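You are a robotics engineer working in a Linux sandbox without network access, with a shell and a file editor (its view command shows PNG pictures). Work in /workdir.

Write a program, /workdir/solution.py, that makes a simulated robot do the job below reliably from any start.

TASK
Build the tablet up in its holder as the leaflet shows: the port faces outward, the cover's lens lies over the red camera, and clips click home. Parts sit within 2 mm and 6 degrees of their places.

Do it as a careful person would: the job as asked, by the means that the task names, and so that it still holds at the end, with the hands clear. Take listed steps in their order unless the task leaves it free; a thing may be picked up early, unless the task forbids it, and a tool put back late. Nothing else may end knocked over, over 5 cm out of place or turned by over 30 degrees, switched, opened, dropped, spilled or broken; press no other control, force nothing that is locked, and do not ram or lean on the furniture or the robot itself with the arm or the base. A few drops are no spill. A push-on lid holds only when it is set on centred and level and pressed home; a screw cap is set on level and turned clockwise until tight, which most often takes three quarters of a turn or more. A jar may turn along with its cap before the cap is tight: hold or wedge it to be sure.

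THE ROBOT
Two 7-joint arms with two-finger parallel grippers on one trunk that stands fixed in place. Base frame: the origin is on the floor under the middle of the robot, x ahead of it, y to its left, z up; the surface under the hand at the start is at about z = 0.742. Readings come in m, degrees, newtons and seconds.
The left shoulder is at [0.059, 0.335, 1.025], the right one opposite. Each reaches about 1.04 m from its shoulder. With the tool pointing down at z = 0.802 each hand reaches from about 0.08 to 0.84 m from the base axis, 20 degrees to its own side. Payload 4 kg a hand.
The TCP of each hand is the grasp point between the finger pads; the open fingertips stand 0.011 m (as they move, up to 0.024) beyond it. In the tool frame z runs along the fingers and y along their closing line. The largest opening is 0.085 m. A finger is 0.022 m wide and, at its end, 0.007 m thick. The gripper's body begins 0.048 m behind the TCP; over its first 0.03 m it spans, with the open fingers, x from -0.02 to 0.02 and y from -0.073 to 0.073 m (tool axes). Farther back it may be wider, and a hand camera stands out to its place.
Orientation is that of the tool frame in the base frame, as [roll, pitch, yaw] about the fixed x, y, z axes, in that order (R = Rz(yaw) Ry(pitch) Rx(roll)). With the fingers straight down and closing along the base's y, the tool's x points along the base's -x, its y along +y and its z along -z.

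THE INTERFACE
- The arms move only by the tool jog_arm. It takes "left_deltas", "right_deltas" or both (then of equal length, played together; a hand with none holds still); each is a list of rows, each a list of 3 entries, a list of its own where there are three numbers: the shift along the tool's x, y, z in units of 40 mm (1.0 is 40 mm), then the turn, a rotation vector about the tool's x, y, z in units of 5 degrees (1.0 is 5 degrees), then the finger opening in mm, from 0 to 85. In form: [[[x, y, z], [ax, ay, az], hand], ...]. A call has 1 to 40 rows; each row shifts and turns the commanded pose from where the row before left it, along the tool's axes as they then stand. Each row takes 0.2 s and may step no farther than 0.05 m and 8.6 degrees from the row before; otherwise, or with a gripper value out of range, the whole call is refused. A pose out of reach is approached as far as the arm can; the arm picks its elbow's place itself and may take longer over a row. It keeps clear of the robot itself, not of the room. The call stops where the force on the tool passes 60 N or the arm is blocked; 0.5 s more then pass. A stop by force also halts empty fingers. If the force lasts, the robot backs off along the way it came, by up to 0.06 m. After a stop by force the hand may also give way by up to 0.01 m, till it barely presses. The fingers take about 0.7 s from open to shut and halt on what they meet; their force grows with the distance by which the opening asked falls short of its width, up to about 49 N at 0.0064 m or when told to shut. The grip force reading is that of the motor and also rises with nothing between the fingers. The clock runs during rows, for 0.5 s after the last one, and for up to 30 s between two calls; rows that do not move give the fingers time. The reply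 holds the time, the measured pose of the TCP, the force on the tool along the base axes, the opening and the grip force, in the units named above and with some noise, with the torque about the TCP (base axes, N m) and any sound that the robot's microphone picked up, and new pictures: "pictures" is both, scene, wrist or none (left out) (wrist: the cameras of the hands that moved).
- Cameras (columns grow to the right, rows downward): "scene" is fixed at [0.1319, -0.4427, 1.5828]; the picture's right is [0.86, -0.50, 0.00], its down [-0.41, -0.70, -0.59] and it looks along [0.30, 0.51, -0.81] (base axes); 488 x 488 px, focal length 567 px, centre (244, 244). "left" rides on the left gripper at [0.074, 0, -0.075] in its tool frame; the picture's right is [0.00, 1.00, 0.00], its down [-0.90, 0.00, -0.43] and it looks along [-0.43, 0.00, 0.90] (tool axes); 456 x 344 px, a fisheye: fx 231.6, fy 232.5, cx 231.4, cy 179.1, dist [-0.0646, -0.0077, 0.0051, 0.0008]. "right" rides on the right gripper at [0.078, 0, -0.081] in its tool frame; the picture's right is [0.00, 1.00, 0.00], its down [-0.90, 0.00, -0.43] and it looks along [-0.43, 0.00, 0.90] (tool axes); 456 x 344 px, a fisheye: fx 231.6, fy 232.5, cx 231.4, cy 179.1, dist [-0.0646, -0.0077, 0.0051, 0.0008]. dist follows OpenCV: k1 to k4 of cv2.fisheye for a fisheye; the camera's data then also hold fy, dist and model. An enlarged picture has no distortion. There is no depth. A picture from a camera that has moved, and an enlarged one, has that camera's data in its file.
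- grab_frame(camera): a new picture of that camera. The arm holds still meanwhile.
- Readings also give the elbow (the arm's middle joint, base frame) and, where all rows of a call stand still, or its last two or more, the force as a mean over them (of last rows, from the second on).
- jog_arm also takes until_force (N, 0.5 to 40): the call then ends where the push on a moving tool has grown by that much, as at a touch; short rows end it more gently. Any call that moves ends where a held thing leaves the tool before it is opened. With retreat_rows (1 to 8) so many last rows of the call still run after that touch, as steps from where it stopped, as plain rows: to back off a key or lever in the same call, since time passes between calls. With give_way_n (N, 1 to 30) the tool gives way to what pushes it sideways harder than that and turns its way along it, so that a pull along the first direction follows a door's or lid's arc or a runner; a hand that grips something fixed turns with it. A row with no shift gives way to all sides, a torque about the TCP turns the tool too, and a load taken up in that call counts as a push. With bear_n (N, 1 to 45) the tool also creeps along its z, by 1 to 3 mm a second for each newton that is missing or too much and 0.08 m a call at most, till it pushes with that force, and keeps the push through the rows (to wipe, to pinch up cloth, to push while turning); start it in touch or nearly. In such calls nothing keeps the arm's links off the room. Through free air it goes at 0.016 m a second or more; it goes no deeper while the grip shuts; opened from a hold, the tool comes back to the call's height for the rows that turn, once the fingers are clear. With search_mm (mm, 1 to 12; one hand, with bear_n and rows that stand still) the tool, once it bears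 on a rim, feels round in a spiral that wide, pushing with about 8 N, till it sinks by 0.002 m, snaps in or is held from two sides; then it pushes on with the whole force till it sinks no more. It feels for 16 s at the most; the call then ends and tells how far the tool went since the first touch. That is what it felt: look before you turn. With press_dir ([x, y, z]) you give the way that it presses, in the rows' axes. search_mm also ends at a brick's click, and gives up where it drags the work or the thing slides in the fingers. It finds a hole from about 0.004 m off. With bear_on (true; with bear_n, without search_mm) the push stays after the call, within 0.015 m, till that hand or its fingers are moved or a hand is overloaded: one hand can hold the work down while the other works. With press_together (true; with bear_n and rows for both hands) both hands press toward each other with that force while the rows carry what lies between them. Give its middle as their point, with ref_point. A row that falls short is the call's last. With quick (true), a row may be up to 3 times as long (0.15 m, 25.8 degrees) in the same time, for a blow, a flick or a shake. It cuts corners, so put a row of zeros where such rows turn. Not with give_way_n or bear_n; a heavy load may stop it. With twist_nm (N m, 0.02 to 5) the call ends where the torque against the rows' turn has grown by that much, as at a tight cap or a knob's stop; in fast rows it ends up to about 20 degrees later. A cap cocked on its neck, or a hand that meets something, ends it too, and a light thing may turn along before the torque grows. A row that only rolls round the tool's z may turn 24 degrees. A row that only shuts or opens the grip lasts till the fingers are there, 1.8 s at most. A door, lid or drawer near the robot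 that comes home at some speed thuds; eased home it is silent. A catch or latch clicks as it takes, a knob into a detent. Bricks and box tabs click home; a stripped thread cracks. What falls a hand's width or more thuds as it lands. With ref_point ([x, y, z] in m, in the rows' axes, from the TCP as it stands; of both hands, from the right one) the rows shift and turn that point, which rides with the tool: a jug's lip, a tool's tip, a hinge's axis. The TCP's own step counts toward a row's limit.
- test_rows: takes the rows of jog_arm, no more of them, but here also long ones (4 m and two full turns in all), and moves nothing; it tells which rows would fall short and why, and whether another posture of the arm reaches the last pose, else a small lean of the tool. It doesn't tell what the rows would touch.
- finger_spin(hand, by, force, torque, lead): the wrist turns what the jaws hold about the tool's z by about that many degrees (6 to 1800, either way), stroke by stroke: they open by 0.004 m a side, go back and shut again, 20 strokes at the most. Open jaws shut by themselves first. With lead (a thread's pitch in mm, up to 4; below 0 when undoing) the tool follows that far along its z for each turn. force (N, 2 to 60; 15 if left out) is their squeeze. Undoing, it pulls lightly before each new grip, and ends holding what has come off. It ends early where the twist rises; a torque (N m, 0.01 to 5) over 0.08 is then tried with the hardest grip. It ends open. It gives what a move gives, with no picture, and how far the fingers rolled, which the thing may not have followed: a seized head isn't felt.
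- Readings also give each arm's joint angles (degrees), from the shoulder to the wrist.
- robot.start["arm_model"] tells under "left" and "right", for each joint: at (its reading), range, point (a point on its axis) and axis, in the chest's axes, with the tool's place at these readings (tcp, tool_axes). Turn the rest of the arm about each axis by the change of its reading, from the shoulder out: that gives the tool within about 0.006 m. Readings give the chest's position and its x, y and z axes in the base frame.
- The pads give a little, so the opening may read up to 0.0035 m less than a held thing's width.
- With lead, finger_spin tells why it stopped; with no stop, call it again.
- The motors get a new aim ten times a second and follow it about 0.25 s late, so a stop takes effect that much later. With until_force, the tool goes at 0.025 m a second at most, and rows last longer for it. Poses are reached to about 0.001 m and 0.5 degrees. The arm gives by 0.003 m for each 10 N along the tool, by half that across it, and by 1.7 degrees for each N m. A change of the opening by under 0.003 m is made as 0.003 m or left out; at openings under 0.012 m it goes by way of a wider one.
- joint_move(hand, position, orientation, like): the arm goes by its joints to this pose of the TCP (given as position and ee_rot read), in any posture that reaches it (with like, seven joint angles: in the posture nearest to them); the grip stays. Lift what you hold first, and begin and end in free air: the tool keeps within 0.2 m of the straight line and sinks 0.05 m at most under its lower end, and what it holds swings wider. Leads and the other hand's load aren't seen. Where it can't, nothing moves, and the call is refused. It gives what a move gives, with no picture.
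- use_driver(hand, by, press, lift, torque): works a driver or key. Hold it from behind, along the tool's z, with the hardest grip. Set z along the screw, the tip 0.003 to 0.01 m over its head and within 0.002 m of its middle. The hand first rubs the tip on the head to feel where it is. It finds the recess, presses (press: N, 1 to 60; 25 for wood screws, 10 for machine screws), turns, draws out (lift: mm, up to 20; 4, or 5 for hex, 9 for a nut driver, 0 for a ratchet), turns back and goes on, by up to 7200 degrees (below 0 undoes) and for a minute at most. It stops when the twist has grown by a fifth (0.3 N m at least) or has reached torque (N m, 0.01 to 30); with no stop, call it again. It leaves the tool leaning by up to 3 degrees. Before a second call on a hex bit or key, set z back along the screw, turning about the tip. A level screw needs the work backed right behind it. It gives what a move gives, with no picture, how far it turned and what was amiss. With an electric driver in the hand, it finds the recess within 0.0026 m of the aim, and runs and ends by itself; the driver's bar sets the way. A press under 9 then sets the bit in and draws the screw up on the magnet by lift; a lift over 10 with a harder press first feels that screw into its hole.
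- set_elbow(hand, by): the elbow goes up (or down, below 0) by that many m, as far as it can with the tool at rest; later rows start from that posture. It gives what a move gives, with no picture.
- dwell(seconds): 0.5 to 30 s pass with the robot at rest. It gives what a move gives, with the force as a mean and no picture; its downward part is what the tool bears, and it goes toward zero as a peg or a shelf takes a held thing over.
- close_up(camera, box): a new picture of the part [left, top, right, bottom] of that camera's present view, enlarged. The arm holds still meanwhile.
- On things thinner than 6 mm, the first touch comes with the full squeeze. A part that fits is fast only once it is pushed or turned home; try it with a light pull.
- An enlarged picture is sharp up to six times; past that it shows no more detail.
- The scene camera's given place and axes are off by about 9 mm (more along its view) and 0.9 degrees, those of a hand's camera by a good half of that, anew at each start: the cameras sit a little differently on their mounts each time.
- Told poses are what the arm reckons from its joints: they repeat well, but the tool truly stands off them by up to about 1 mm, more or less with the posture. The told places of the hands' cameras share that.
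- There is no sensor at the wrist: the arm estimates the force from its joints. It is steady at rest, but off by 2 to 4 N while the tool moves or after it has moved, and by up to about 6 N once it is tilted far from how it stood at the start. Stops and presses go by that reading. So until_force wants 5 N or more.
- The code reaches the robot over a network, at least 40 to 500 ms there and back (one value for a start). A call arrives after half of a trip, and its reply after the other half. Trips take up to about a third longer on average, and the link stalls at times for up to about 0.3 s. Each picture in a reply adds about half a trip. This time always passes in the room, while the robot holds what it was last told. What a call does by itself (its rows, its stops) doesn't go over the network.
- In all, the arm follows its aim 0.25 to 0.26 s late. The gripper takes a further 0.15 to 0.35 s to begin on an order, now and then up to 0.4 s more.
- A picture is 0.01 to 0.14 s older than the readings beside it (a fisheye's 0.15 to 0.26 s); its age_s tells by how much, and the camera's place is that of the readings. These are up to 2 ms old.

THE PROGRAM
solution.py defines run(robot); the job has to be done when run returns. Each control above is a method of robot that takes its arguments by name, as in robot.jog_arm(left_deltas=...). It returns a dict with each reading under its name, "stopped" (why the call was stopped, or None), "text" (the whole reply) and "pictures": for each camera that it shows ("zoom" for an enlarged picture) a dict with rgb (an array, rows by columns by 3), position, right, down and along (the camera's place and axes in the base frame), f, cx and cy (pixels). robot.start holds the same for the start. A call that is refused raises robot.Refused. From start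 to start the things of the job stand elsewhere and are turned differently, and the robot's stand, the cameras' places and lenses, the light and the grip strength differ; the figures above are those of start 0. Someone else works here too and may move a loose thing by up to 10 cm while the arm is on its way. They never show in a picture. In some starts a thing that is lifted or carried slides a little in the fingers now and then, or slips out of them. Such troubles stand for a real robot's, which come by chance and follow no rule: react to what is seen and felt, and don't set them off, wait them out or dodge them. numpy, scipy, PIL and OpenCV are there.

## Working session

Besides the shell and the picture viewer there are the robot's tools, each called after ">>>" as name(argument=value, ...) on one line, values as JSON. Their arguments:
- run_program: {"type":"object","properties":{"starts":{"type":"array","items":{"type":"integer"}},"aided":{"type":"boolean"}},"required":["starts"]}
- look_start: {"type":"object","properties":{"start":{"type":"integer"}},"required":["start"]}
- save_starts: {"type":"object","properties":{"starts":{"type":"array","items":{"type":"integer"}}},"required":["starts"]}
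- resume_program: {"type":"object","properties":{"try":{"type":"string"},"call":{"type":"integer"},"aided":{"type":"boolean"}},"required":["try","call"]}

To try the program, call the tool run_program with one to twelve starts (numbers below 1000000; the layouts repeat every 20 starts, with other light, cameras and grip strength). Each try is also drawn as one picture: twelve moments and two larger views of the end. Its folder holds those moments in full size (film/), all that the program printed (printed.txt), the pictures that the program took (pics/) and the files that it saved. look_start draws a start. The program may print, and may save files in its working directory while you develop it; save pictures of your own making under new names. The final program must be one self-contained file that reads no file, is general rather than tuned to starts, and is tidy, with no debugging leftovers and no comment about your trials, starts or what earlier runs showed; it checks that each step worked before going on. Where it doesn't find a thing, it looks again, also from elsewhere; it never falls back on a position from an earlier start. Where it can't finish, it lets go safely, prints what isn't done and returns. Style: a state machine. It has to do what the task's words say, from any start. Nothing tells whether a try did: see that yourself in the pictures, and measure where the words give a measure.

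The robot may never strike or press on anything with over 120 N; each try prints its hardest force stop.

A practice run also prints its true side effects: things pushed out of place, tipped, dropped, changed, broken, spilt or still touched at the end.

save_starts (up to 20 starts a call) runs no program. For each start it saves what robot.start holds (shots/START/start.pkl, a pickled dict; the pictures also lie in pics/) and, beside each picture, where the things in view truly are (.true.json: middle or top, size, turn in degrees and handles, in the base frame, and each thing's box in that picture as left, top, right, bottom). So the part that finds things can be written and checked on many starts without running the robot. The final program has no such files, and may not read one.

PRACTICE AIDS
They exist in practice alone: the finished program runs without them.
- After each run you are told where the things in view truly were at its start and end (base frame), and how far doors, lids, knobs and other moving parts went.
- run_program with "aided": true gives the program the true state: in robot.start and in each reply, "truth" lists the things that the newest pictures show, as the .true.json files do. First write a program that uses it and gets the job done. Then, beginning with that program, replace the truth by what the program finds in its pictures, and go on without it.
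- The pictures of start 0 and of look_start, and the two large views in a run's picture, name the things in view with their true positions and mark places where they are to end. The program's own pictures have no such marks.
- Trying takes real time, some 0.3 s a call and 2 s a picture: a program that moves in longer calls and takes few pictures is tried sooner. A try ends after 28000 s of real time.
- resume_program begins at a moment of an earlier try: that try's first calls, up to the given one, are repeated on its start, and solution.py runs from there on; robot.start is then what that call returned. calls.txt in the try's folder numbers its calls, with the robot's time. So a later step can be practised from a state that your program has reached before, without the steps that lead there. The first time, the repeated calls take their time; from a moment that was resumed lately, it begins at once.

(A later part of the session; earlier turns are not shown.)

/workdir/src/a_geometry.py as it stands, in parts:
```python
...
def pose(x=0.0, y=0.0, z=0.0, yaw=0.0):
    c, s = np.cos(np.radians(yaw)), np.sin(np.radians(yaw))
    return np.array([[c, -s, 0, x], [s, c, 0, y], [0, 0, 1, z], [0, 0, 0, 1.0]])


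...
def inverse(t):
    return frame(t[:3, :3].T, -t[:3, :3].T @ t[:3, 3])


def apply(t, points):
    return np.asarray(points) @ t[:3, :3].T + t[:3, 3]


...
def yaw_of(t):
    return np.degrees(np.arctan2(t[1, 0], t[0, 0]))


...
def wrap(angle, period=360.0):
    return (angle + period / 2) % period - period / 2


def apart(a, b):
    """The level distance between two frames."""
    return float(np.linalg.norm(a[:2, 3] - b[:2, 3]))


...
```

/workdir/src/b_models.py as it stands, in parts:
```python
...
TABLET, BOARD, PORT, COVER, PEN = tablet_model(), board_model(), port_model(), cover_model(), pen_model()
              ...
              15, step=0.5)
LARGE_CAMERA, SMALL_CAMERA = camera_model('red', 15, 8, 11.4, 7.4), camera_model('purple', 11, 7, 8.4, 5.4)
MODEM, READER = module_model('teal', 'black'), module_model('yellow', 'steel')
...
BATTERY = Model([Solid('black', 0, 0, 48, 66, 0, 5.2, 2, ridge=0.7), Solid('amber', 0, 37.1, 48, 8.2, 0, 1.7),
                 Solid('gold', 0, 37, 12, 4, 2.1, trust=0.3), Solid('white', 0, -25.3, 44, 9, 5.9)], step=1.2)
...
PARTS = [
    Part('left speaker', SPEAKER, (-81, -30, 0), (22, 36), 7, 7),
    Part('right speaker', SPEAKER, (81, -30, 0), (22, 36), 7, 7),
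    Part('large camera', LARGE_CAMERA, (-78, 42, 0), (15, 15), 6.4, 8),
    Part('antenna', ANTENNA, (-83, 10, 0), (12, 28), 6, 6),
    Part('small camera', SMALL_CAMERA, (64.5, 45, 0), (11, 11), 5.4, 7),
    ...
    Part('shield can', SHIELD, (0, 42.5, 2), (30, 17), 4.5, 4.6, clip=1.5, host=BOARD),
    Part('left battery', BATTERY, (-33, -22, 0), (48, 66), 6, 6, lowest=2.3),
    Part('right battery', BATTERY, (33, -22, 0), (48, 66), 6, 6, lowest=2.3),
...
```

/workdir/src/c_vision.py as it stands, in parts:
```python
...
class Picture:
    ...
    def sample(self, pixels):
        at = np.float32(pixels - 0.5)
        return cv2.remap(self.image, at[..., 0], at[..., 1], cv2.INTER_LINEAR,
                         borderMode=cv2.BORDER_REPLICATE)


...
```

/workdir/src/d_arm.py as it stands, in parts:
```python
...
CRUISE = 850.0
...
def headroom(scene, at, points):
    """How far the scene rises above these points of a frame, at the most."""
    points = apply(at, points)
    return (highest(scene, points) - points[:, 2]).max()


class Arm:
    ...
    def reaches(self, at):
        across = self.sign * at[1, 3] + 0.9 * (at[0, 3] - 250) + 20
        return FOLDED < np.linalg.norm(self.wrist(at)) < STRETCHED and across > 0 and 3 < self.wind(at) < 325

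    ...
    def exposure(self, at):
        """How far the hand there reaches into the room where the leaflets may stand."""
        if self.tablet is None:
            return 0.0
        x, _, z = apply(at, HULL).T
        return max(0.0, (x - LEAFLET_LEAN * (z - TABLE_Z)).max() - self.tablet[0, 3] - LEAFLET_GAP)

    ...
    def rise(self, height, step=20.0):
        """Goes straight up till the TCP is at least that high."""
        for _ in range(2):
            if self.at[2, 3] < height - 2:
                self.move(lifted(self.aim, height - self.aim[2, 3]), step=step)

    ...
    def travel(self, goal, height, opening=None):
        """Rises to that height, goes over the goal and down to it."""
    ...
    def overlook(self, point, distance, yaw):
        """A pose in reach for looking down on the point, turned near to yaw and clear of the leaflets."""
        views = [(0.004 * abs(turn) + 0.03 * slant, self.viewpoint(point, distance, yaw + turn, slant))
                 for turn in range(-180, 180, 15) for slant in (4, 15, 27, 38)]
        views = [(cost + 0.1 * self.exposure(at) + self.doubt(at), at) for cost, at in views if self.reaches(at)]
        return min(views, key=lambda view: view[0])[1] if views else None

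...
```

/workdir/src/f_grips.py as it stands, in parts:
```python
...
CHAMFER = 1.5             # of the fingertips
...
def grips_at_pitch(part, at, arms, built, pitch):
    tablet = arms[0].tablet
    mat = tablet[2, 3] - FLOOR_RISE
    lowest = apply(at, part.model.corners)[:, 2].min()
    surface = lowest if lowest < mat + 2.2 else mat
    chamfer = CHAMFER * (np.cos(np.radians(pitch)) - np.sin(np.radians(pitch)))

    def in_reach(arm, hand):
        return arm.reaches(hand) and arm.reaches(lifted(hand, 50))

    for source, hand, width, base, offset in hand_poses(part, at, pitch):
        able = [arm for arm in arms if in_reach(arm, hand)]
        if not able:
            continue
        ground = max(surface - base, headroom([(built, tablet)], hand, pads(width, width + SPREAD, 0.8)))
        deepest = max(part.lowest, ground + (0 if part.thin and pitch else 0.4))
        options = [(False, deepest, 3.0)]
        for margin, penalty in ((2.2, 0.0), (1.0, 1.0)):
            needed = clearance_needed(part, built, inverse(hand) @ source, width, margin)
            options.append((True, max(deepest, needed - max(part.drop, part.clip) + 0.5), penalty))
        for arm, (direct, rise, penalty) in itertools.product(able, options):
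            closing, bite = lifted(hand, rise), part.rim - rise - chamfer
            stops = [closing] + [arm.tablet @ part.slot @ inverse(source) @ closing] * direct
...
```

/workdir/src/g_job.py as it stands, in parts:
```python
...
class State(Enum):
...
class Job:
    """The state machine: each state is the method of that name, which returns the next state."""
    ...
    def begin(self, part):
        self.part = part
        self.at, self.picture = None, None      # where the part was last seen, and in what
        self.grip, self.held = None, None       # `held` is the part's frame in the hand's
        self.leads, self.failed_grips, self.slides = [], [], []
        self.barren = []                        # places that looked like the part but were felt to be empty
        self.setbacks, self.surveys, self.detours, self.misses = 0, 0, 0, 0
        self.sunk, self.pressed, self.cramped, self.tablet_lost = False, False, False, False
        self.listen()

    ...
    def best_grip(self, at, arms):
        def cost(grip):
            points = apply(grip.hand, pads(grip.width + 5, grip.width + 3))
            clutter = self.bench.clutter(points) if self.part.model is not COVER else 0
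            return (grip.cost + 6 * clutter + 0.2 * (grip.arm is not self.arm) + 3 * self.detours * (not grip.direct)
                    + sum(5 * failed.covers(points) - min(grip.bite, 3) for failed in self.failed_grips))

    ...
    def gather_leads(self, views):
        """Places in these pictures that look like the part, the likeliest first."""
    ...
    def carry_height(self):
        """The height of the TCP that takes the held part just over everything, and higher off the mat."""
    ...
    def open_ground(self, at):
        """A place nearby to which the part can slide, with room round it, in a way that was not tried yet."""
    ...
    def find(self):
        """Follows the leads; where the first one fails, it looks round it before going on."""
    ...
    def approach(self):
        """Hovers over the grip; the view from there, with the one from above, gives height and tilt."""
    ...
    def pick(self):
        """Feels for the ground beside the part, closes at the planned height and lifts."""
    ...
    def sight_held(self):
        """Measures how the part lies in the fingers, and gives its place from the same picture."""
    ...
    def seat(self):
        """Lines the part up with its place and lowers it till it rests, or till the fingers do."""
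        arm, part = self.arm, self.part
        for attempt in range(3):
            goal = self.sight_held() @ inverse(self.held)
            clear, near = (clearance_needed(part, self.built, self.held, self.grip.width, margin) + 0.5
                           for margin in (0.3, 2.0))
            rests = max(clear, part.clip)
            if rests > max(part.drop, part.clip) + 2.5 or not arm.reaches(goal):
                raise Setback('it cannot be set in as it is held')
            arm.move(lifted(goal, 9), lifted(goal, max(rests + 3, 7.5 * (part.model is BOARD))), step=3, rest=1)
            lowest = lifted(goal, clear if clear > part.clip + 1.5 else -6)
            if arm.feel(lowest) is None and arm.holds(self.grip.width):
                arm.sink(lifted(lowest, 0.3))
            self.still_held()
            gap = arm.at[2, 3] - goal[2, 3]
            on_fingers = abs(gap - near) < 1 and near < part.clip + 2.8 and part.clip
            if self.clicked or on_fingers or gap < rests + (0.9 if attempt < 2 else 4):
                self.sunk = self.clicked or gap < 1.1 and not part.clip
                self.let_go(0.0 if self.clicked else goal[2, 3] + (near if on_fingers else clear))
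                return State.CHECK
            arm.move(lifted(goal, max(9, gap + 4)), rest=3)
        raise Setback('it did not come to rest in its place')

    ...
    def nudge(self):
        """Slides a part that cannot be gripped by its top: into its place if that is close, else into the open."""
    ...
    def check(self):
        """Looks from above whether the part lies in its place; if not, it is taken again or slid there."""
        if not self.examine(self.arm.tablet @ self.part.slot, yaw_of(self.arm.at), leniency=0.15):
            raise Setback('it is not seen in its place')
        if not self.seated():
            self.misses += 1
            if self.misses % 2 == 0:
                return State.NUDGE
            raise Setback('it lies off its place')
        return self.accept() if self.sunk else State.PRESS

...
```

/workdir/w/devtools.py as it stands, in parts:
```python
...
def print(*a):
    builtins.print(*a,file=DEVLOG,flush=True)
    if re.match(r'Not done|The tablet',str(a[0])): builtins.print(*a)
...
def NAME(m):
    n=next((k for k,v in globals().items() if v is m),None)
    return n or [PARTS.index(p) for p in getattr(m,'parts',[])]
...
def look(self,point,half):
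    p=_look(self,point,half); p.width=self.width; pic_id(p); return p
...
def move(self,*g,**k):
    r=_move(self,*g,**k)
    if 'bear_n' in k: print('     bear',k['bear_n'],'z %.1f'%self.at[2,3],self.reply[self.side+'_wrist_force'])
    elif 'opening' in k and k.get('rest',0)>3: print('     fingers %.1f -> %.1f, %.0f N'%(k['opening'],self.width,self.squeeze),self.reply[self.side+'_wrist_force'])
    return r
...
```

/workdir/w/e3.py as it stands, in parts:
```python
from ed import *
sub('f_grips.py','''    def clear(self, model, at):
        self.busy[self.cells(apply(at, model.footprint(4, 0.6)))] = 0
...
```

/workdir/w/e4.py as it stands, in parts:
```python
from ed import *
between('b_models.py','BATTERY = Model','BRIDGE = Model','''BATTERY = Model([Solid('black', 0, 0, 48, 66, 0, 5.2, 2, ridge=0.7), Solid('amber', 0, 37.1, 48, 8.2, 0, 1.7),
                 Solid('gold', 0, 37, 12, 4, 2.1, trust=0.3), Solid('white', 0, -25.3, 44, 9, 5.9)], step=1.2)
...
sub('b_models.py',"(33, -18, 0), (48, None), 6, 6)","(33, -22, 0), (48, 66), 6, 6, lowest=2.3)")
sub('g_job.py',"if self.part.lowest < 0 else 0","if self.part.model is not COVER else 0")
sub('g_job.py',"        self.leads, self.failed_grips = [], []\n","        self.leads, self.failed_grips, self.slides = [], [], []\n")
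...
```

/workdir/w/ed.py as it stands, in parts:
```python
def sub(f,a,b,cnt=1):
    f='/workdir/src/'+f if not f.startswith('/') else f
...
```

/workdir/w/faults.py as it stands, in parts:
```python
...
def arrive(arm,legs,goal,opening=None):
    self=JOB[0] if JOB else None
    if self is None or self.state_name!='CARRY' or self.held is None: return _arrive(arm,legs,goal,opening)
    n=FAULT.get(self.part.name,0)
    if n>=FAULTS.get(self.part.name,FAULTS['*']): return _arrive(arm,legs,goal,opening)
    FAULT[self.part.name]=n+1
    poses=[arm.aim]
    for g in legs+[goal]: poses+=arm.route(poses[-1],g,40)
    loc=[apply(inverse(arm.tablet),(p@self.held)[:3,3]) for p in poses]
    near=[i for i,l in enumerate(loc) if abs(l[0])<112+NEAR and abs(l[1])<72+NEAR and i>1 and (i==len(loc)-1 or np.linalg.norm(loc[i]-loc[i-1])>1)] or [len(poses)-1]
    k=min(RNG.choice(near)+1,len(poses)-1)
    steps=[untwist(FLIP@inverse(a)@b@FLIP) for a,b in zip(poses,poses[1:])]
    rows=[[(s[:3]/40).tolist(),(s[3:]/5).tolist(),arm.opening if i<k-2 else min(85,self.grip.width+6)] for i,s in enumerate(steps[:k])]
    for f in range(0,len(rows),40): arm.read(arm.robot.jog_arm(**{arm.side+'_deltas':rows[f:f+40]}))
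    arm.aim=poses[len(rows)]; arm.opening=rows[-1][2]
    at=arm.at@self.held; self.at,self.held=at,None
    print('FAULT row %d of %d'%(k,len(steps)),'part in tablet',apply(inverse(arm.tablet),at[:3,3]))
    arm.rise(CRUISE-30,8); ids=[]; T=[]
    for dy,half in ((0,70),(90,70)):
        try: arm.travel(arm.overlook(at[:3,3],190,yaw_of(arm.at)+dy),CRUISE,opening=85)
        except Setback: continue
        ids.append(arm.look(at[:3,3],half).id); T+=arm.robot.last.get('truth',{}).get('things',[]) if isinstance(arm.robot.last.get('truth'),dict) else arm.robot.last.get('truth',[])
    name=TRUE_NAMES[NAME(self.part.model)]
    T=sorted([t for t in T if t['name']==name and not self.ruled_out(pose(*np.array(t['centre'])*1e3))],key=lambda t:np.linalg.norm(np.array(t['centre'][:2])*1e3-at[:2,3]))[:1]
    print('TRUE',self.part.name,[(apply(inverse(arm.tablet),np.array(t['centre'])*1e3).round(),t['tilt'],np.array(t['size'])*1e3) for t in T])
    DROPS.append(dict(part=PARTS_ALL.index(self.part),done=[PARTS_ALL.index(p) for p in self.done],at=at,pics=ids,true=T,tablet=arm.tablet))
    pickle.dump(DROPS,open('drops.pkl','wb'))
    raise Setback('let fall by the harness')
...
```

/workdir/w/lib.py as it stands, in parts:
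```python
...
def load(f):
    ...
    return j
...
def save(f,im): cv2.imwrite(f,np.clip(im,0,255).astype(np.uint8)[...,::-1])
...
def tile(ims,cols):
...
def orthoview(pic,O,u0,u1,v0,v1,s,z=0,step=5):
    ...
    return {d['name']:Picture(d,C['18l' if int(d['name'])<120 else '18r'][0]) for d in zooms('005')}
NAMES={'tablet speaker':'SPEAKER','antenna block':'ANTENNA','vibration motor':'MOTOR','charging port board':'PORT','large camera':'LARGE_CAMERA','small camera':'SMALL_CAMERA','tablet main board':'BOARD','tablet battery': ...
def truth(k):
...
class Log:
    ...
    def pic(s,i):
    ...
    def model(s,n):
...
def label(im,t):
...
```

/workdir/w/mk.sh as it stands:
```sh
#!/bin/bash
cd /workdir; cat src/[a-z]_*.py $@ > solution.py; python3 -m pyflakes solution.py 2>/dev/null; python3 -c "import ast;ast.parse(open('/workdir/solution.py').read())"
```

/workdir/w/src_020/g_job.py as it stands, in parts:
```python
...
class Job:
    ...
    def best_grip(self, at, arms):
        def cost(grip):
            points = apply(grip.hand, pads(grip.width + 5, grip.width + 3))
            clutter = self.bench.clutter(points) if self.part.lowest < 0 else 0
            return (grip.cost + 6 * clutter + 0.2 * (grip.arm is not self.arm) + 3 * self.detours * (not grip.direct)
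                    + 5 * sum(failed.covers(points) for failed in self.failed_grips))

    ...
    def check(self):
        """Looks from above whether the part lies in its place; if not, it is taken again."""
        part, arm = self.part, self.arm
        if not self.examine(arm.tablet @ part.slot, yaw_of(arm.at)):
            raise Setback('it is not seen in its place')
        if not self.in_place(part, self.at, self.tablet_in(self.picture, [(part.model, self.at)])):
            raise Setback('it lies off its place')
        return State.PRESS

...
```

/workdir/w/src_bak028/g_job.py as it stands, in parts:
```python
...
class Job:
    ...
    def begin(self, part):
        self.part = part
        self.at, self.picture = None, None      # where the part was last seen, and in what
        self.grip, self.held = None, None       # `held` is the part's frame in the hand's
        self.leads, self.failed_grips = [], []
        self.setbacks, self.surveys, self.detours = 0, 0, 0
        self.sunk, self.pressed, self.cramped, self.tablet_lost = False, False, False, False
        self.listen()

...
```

```bash
cd /workdir/w; cat > e5.py <<'EOF'
from ed import *
sub('b_models.py',"6, 6, lowest=2.3)","6, 6)",2)
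sub('g_job.py',"if self.part.model is not COVER else 0","if self.part.lowest < 0 else 0")
sub('f_grips.py','''        ground = max(surface - base, headroom([(built, tablet)], hand,''','''        ground = max(surface - base, headroom(scene, hand,''')
sub('f_grips.py','''    chamfer = CHAMFER *''','''    scene = [(built, tablet)] + [(BATTERY, at)] * (part.model is BATTERY)      # a finger may stand on its flap
    chamfer = CHAMFER *''')
sub('g_job.py',"self.setbacks, self.surveys, self.detours, self.misses = 0, 0, 0, 0","self.setbacks, self.surveys, self.detours = 0, 0, 0\n        self.aim_off = np.zeros(2)              # makes up for a near miss, along the base's axes")
sub('g_job.py','''            self.misses += 1
            if self.misses % 2 == 0:
                return State.NUDGE
''','''            miss = self.at[:2, 3] - (self.arm.tablet @ self.part.slot)[:2, 3]
            self.aim_off = (self.aim_off - miss) / 2 * (np.linalg.norm(miss) < 4)
''')
sub('g_job.py',"if not, it is taken again or slid there.","if not, it is taken again.")
sub('g_job.py',"goal = self.sight_held() @ inverse(self.held)","goal = pose(*self.aim_off) @ self.sight_held() @ inverse(self.held)")
EOF
python3 e5.py; cat > exp.py <<'EOF'

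def choose(self):
    for k in (0,2,4,7,8,11,13,16):
        self.begin(PARTS[k]); self.leads=self.gather_leads(self.views)[:3]
        if self.find() is not State.APPROACH: continue
        a=self.at; _og=self.open_ground(a); self.slides=[]
        self.nudge(); self.find()
        builtins.print(PARTS[k].name,'asked',(_og-a)[:2,3],'moved',(self.at-a)[:2,3],'turn %.0f'%wrap(yaw_of(self.at)-yaw_of(a),self.part.model.period))
    return State.FINISH
Job.choose=choose
EOF
cd ..; w/mk.sh w/devtools.py w/exp.py
```

```text
(no output)
```

>>> run_program(starts=[104], aided=true)

```text
start 104: the program ran to its end; ended at 563 s after 180 calls; force stops 0; side effects: none; picture: runs/033_start104/film.png
truly, at the start (base frame, m): tablet speaker middle [0.412, 0.198, 0.745], turned -68.0 degrees; tablet speaker middle [0.342, 0.217, 0.745], turned 142.0 degrees; antenna block middle [0.263, 0.348, 0.743], turned -152.0 degrees; vibration motor middle [0.364, 0.032, 0.745], turned -162.0 degrees; charging port board middle [0.462, -0.054, 0.745], turned -94.0 degrees; large camera middle [0.373, -0.001, 0.746], turned -4.0 degrees; small camera middle [0.305, 0.086, 0.745], turned -113.0 degrees; tablet main board middle [0.393, -0.095, 0.744], turned -90.0 degrees; tablet battery middle [0.324, -0.081, 0.745], turned -1.0 degrees; tablet battery middle [0.54, -0.061, 0.745], turned 95.0 degrees; battery bridge middle [0.265, -0.002, 0.742], turned -109.0 degrees; battery bridge middle [0.423, 0.098, 0.744], turned 140.0 degrees; shield can middle [0.356, 0.149, 0.744], turned -161.0 degrees; card reader middle [0.611, 0.176, 0.744], turned 73.0 degrees; modem module middle [0.284, -0.184, 0.744], turned -151.0 degrees; tablet back cover middle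 [0.512, 0.303, 0.753], turned 0.0 degrees
truly, at the end (base frame, m): 
left speaker asked [-25.07  19.89] moved [-0.04 -0.07] turn 0
large camera asked [-31.9    2.46] moved [-0.46  0.28] turn 0
small camera asked [10.69 25.88] moved [0. 0.] turn 0
main board asked [32.   -0.15] moved [0.88 0.08] turn 0
modem asked [28.07 15.36] moved [0. 0.] turn 0
left battery asked [ 15.25 -28.13] moved [0.32 0.17] turn 0
left bridge asked [31.39  6.24] moved [-1.5  -1.09] turn 7
pen asked [-25.69 -19.08] moved [-8.73 -1.42] turn 0
Not done: left speaker, right speaker, large camera, antenna, small camera, port board, vibration motor, main board, modem, card reader, shield can, left battery, right battery, left bridge, right bridge, cover, pen
```

```bash
cd /workdir/w; cat > exp.py <<'EOF'

import random
FAULT={}; DROPS=[]
TRUE_NAMES={v:k for k,v in {'tablet speaker':'SPEAKER','antenna block':'ANTENNA','vibration motor':'MOTOR','charging port board':'PORT','large camera':'LARGE_CAMERA','small camera':'SMALL_CAMERA','tablet main board':'BOARD','tablet battery':'BATTERY','battery bridge':'BRIDGE','shield can':'SHIELD','card reader':'READER','modem module':'MODEM','tablet back cover':'COVER','tablet pen':'PEN'}.items()}
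def choose(self):
    RNG=random.Random(int(self.arm.tablet[0,3]*1000))
    spots=[(-90,-1),(-55,-1),(-18,-1),(18,-1),(55,-1),(90,-1),(-1,-45),(-1,-5),(-1,40),(1,-45),(1,-5),(1,40),(-50,1),(50,1)]
    RNG.shuffle(spots)
    for k in (0,2,3,4,5,6,8,9,10,13,14):
      try:
        self.begin(PARTS[k]); self.leads=self.gather_leads(self.views)[:3]
        self.leads=[l for l in self.leads if all(apart(l,d['source'])>8 for d in DROPS)]
        if self.find() is not State.APPROACH or self.approach() is not State.PICK: continue
        source=self.at; self.pick(); arm=self.arm
        for s in spots:
            e=RNG.uniform(-6,3)
            p=(s[0],s[1]*(71.7+e)) if abs(s[1])==1 else (s[0]*(111.7+e),s[1])
            c=[pose(*apply(arm.tablet,(*p,17)),y)@inverse(self.held) for y in RNG.sample(range(0,360,15),24)]
            c=[g for g in c if arm.reaches(g) and arm.exposure(g)==0]
            if c: spots.remove(s); break
        arm.travel(c[0],self.carry_height()); arm.move(opening=self.grip.width+6,rest=4)
        at=arm.at@self.held; self.held=None; ids=[]; T=[]
        for dy in (0,100,-100):
            try: arm.travel(arm.overlook(at[:3,3],175,yaw_of(arm.at)+dy if dy>=0 else y0+dy),CRUISE,opening=85)
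            except Setback: continue
            if dy==0: y0=yaw_of(arm.at)
            ids.append(arm.look(at[:3,3],55).id); t=arm.robot.last.get('truth'); T+=t['things'] if isinstance(t,dict) else t
        T=sorted([t for t in T if t['name']==TRUE_NAMES[NAME(self.part.model)]],key=lambda t:np.linalg.norm(np.array(t['centre'][:2])*1e3-at[:2,3]))[:1]
        builtins.print(self.part.name,[(apply(inverse(arm.tablet),np.array(t['centre'])*1e3).round().tolist(),t['tilt']) for t in T])
        DROPS.append(dict(part=k,done=[],at=at,pics=ids,true=T,tablet=arm.tablet,source=source)); pickle.dump(DROPS,open('drops.pkl','wb'))
      except Setback as r:
        print(r); self.arm.rise(CRUISE); self.held=None
    return State.FINISH
Job.choose=choose
EOF
cp exp.py dropdata.py; cd ..; w/mk.sh w/devtools.py w/exp.py
```

```text
(no output)
```

>>> run_program(starts=[113,114,115], aided=true)

```text
start 113: the program ran to its end; ended at 732 s after 272 calls; force stops 0; side effects: none; picture: runs/034_start113/film.png
truly, at the start (base frame, m): tablet speaker middle [0.473, -0.076, 0.745], turned 157.0 degrees; tablet speaker middle [0.384, 0.237, 0.745], turned 129.0 degrees; antenna block middle [0.418, 0.071, 0.745], turned 116.0 degrees; vibration motor middle [0.312, -0.06, 0.743], turned -172.0 degrees; charging port board middle [0.402, -0.059, 0.745], turned -92.0 degrees; large camera middle [0.482, 0.07, 0.746], turned -41.0 degrees; small camera middle [0.439, 0.164, 0.745], turned 95.0 degrees; tablet main board middle [0.512, -0.193, 0.751], turned -92.0 degrees; tablet battery middle [0.396, -0.166, 0.745], turned -42.0 degrees; tablet battery middle [0.623, -0.154, 0.745], turned -86.0 degrees; battery bridge middle [0.442, 0.017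, 0.744], turned -139.0 degrees; battery bridge middle [0.455, -0.325, 0.744], turned 118.0 degrees; shield can middle [0.564, -0.246, 0.744], turned 98.0 degrees; card reader middle [0.412, -0.25, 0.744], turned 95.0 degrees; modem module middle [0.388, 0.005, 0.744], turned 67.0 degrees; tablet back cover middle [0.571, 0.217, 0.753], turned 13.0 degrees
truly, at the end (base frame, m): tablet speaker middle [0.473, -0.075, 0.745], turned 156.0 degrees; tablet speaker middle [0.493, 0.045, 0.752], turned -16.0 degrees; antenna block middle [0.564, -0.154, 0.745], turned 0.0 degrees; vibration motor middle [0.602, -0.167, 0.751], turned 152.0 degrees; charging port board middle [0.681, 0.044, 0.745], turned -157.0 degrees; large camera middle [0.57, 0.127, 0.746], turned -110.0 degrees; small camera middle [0.529, -0.146, 0.748], turned -110.0 degrees; tablet main board middle [0.512, -0.193, 0.751], turned -92.0 degrees; tablet battery middle [0.396, -0.166, 0.745], turned -42.0 degrees; tablet battery middle [0.623, -0.154, 0.745], turned -86.0 degrees; battery bridge middle [0.481, -0.027, 0.744], turned 130.0 degrees; battery bridge middle [0.66, -0.066, 0.744], turned 165.0 degrees; shield can middle [0.481, -0.107, 0.748], turned -41.0 degrees; card reader middle [0.615, 0.13, 0.744], turned 64.0 degrees; modem module middle [0.472, 0.076, 0.744], turned -173.0 degrees; tablet back cover middle [0.571, 0.217, 0.753], turned 13.0 degrees
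left speaker [([-58.0, -75.0, -2.0], 33)]
large camera [([-138.0, 0.0, -8.0], 0)]
antenna [([143.0, -5.0, -9.0], 180)]
small camera [([135.0, -40.0, -6.0], 23)]
port board [([-55.0, 112.0, -9.0], 170)]
vibration motor [([157.0, 32.0, -3.0], 0)]
modem [([-86.0, -98.0, -10.0], 180)]
card reader [([-140.0, 46.0, -10.0], 180)]
shield can [([97.0, -89.0, -6.0], 165)]
left bridge [([17.0, -89.0, -10.0], 180)]
right bridge [([56.0, 90.0, -10.0], 180)]
Not done: left speaker, right speaker, large camera, antenna, small camera, port board, vibration motor, main board, modem, card reader, shield can, left battery, right battery, left bridge, right bridge, cover, pen

start 114: the program ran to its end; ended at 599 s after 221 calls; force stops 0; side effects: none; picture: runs/034_start114/film.png
truly, at the start (base frame, m): tablet speaker middle [0.361, -0.079, 0.745], turned -173.0 degrees; tablet speaker middle [0.405, 0.223, 0.745], turned -18.0 degrees; antenna block middle [0.363, 0.101, 0.745], turned -104.0 degrees; vibration motor middle [0.621, -0.156, 0.745], turned 138.0 degrees; charging port board middle [0.391, 0.005, 0.745], turned 10.0 degrees; large camera middle [0.47, 0.04, 0.746], turned 160.0 degrees; small camera middle [0.656, 0.042, 0.745], turned -173.0 degrees; tablet main board middle [0.441, -0.106, 0.744], turned -80.0 degrees; tablet battery middle [0.612, -0.216, 0.745], turned -82.0 degrees; tablet battery middle [0.337, -0.254, 0.745], turned -163.0 degrees; battery bridge middle [0.404, -0.21, 0.744], turned -7.0 degrees; battery bridge middle [0.473, -0.013, 0.744], turned 47.0 degrees; shield can middle [0.712, -0.301, 0.742], turned -177.0 degrees; card reader middle [0.434, -0.336, 0.744], turned 120.0 degrees; modem module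 middle [0.478, 0.097, 0.744], turned 173.0 degrees; tablet back cover middle [0.556, 0.216, 0.753], turned -1.0 degrees
truly, at the end (base frame, m): tablet speaker middle [0.361, -0.079, 0.745], turned -173.0 degrees; tablet speaker middle [0.527, -0.129, 0.754], turned 2.0 degrees; antenna block middle [0.527, 0.104, 0.754], turned -24.0 degrees; vibration motor middle [0.52, -0.162, 0.745], turned 141.0 degrees; charging port board middle [0.469, -0.026, 0.746], turned 133.0 degrees; large camera middle [0.459, -0.062, 0.746], turned -44.0 degrees; small camera middle [0.463, -0.12, 0.746], turned -175.0 degrees; tablet main board middle [0.441, -0.106, 0.744], turned -80.0 degrees; tablet battery middle [0.612, -0.216, 0.745], turned -82.0 degrees; tablet battery middle [0.337, -0.254, 0.745], turned -163.0 degrees; battery bridge middle [0.404, -0.21, 0.744], turned -7.0 degrees; battery bridge middle [0.473, -0.013, 0.744], turned 47.0 degrees; shield can middle [0.712, -0.301, 0.742], turned -177.0 degrees; card reader middle [0.562, -0.153, 0.744], turned 62.0 degrees; modem module middle [0.551, 0.111, 0.744], turned -180.0 degrees; tablet back cover middle [0.556, 0.216, 0.753], turned -1.0 degrees
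left speaker [([119.0, -43.0, -0.0], 28)]
large camera [([52.0, -111.0, -8.0], 0)]
antenna [([-114.0, -43.0, -0.0], 46)]
small camera [([110.0, -107.0, -8.0], 170)]
port board [([18.0, -102.0, -8.0], 175)]
modem [([-120.0, -19.0, -10.0], 180)]
card reader [([144.0, -9.0, -10.0], 180)]
Not done: left speaker, right speaker, large camera, antenna, small camera, port board, vibration motor, main board, modem, card reader, shield can, left battery, right battery, left bridge, right bridge, cover, pen

start 115: the program ran to its end; ended at 754 s after 261 calls; force stops 0; side effects: none; picture: runs/034_start115/film.png
truly, at the start (base frame, m): tablet speaker middle [0.521, -0.036, 0.745], turned -174.0 degrees; tablet speaker middle [0.43, -0.235, 0.745], turned 5.0 degrees; antenna block middle [0.361, -0.277, 0.743], turned -19.0 degrees; vibration motor middle [0.416, 0.069, 0.745], turned -8.0 degrees; charging port board middle [0.711, 0.025, 0.745], turned 159.0 degrees; large camera middle [0.365, 0.049, 0.744], turned -2.0 degrees; small camera middle [0.414, 0.139, 0.745], turned 110.0 degrees; tablet main board middle [0.541, -0.247, 0.751], turned -95.0 degrees; tablet battery middle [0.624, -0.211, 0.745], turned -76.0 degrees; tablet battery middle [0.664, -0.313, 0.745], turned -176.0 degrees; battery bridge middle [0.601, -0.292, 0.744], turned 134.0 degrees; battery bridge middle [0.506, -0.372, 0.744], turned 33.0 degrees; shield can middle [0.468, -0.039, 0.744], turned -94.0 degrees; card reader middle [0.468, 0.063, 0.744], turned 174.0 degrees; modem module middle [0.517, 0.029, 0.744], turned 2.0 degrees; tablet back cover middle [0.609, 0.158, 0.753], turned -2.0 degrees
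truly, at the end (base frame, m): 
left speaker [([5.0, -79.0, -3.0], 27)]
antenna [([77.0, -106.0, -10.0], 180)]
small camera []
port board []
vibration motor []
modem []
card reader []
shield can []
left bridge []
right bridge []
Not done: left speaker, right speaker, large camera, antenna, small camera, port board, vibration motor, main board, modem, card reader, shield can, left battery, right battery, left bridge, right bridge, cover, pen
```

```bash
cd /workdir/w; cat > drops.py <<'EOF'
from lib import *
def all_drops():
    out=[]
    for d in sorted(glob.glob('/workdir/runs/03[04]*/drops.pkl')):
        L=Log(d.split('/')[-2])
        for r in pickle.load(open(d,'rb')):
            r['L']=L; r['P']=[L.pic(i) for i in r['pics']]; r['c']=np.array(r['true'][0]['centre'])*1e3 if r['true'] else None; r['tilt']=r['true'][0]['tilt'] if r['true'] else -1
            out.append(r)
    return out
if __name__=='__main__':
    ims=[]
    for i,r in enumerate(all_drops()):
        c=r['c'] if r['c'] is not None else r['at'][:3,3]-(0,0,25); h=24 if r['c'] is not None else 50
        ims.append(label(orthoview(r['P'][0],pose(*c,-90),-h,h,-h,h,90/h,step=0),'%d %s %d'%(i,PARTS[r['part']].name[-7:],r['tilt'])))
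    save('a.png',tile(ims,8))
EOF
python3 drops.py
```

```text
(no output)
```

View /workdir/w/a.png

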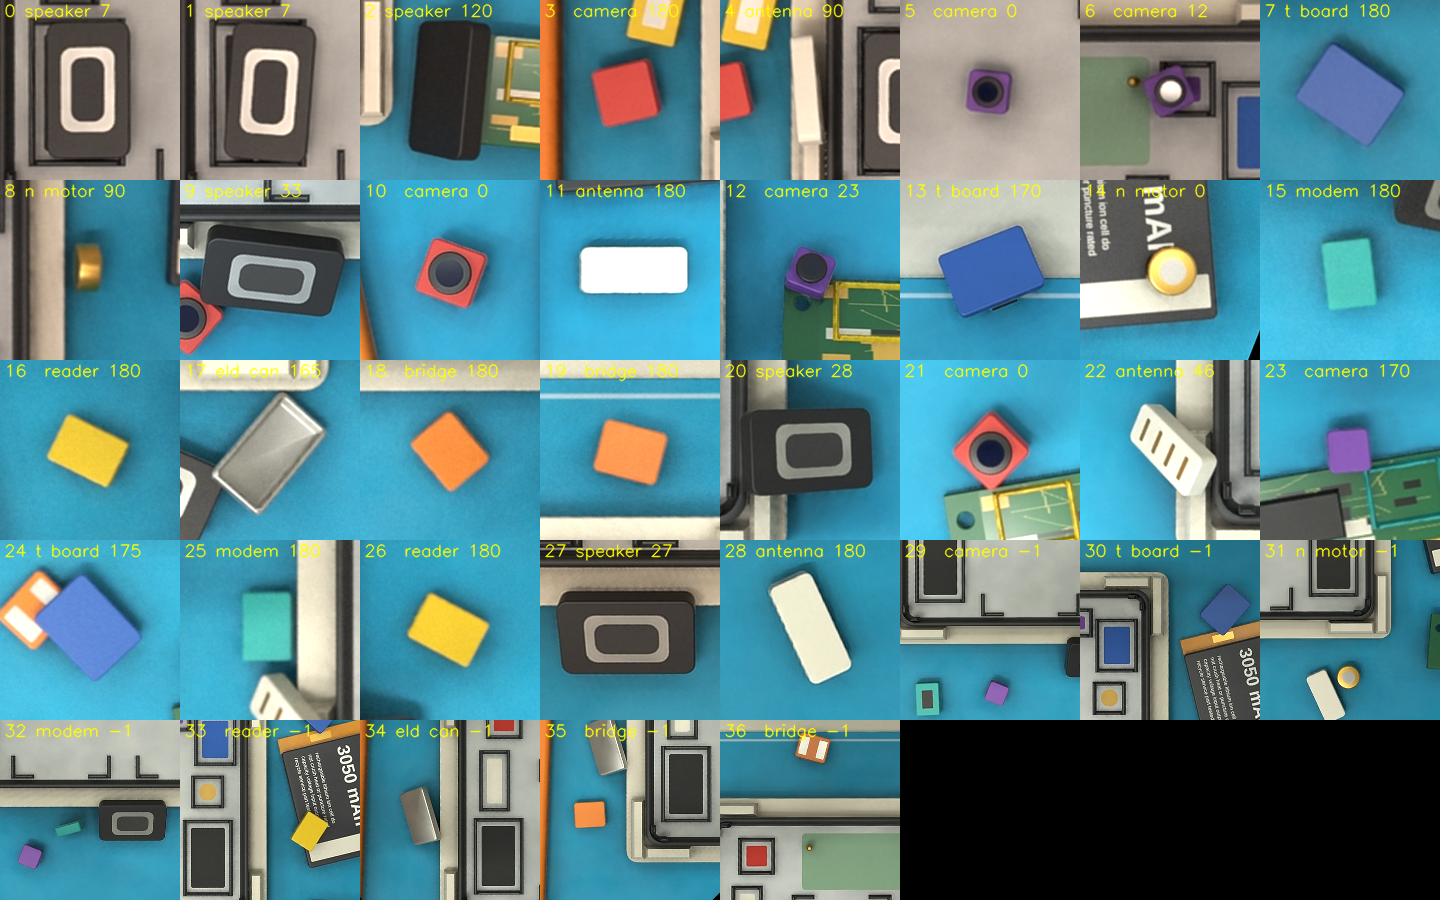

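```bash
cd /workdir; ls; wc -l src/*; cat w/mk.sh; ls runs | tail -20
```

```text
pics
runs
shots
solution.py
src
start0
w
  194 src/a_geometry.py
  159 src/b_models.py
  260 src/c_vision.py
  232 src/d_arm.py
   64 src/e_setup.py
  119 src/f_grips.py
  573 src/g_job.py
 1601 total
#!/bin/bash
cd /workdir; cat src/[a-z]_*.py $@ > solution.py; python3 -m pyflakes solution.py 2>/dev/null; python3 -c "import ast;ast.parse(open('/workdir/solution.py').read())"
028_start13
028_start14
028_start15
028_start16
029_start1
029_start17
029_start18
029_start19
030_start17
031_start101
031_start104
031_start112
031_start117
031_start118
031_start119
032_start101
033_start104
034_start113
034_start114
034_start115
```

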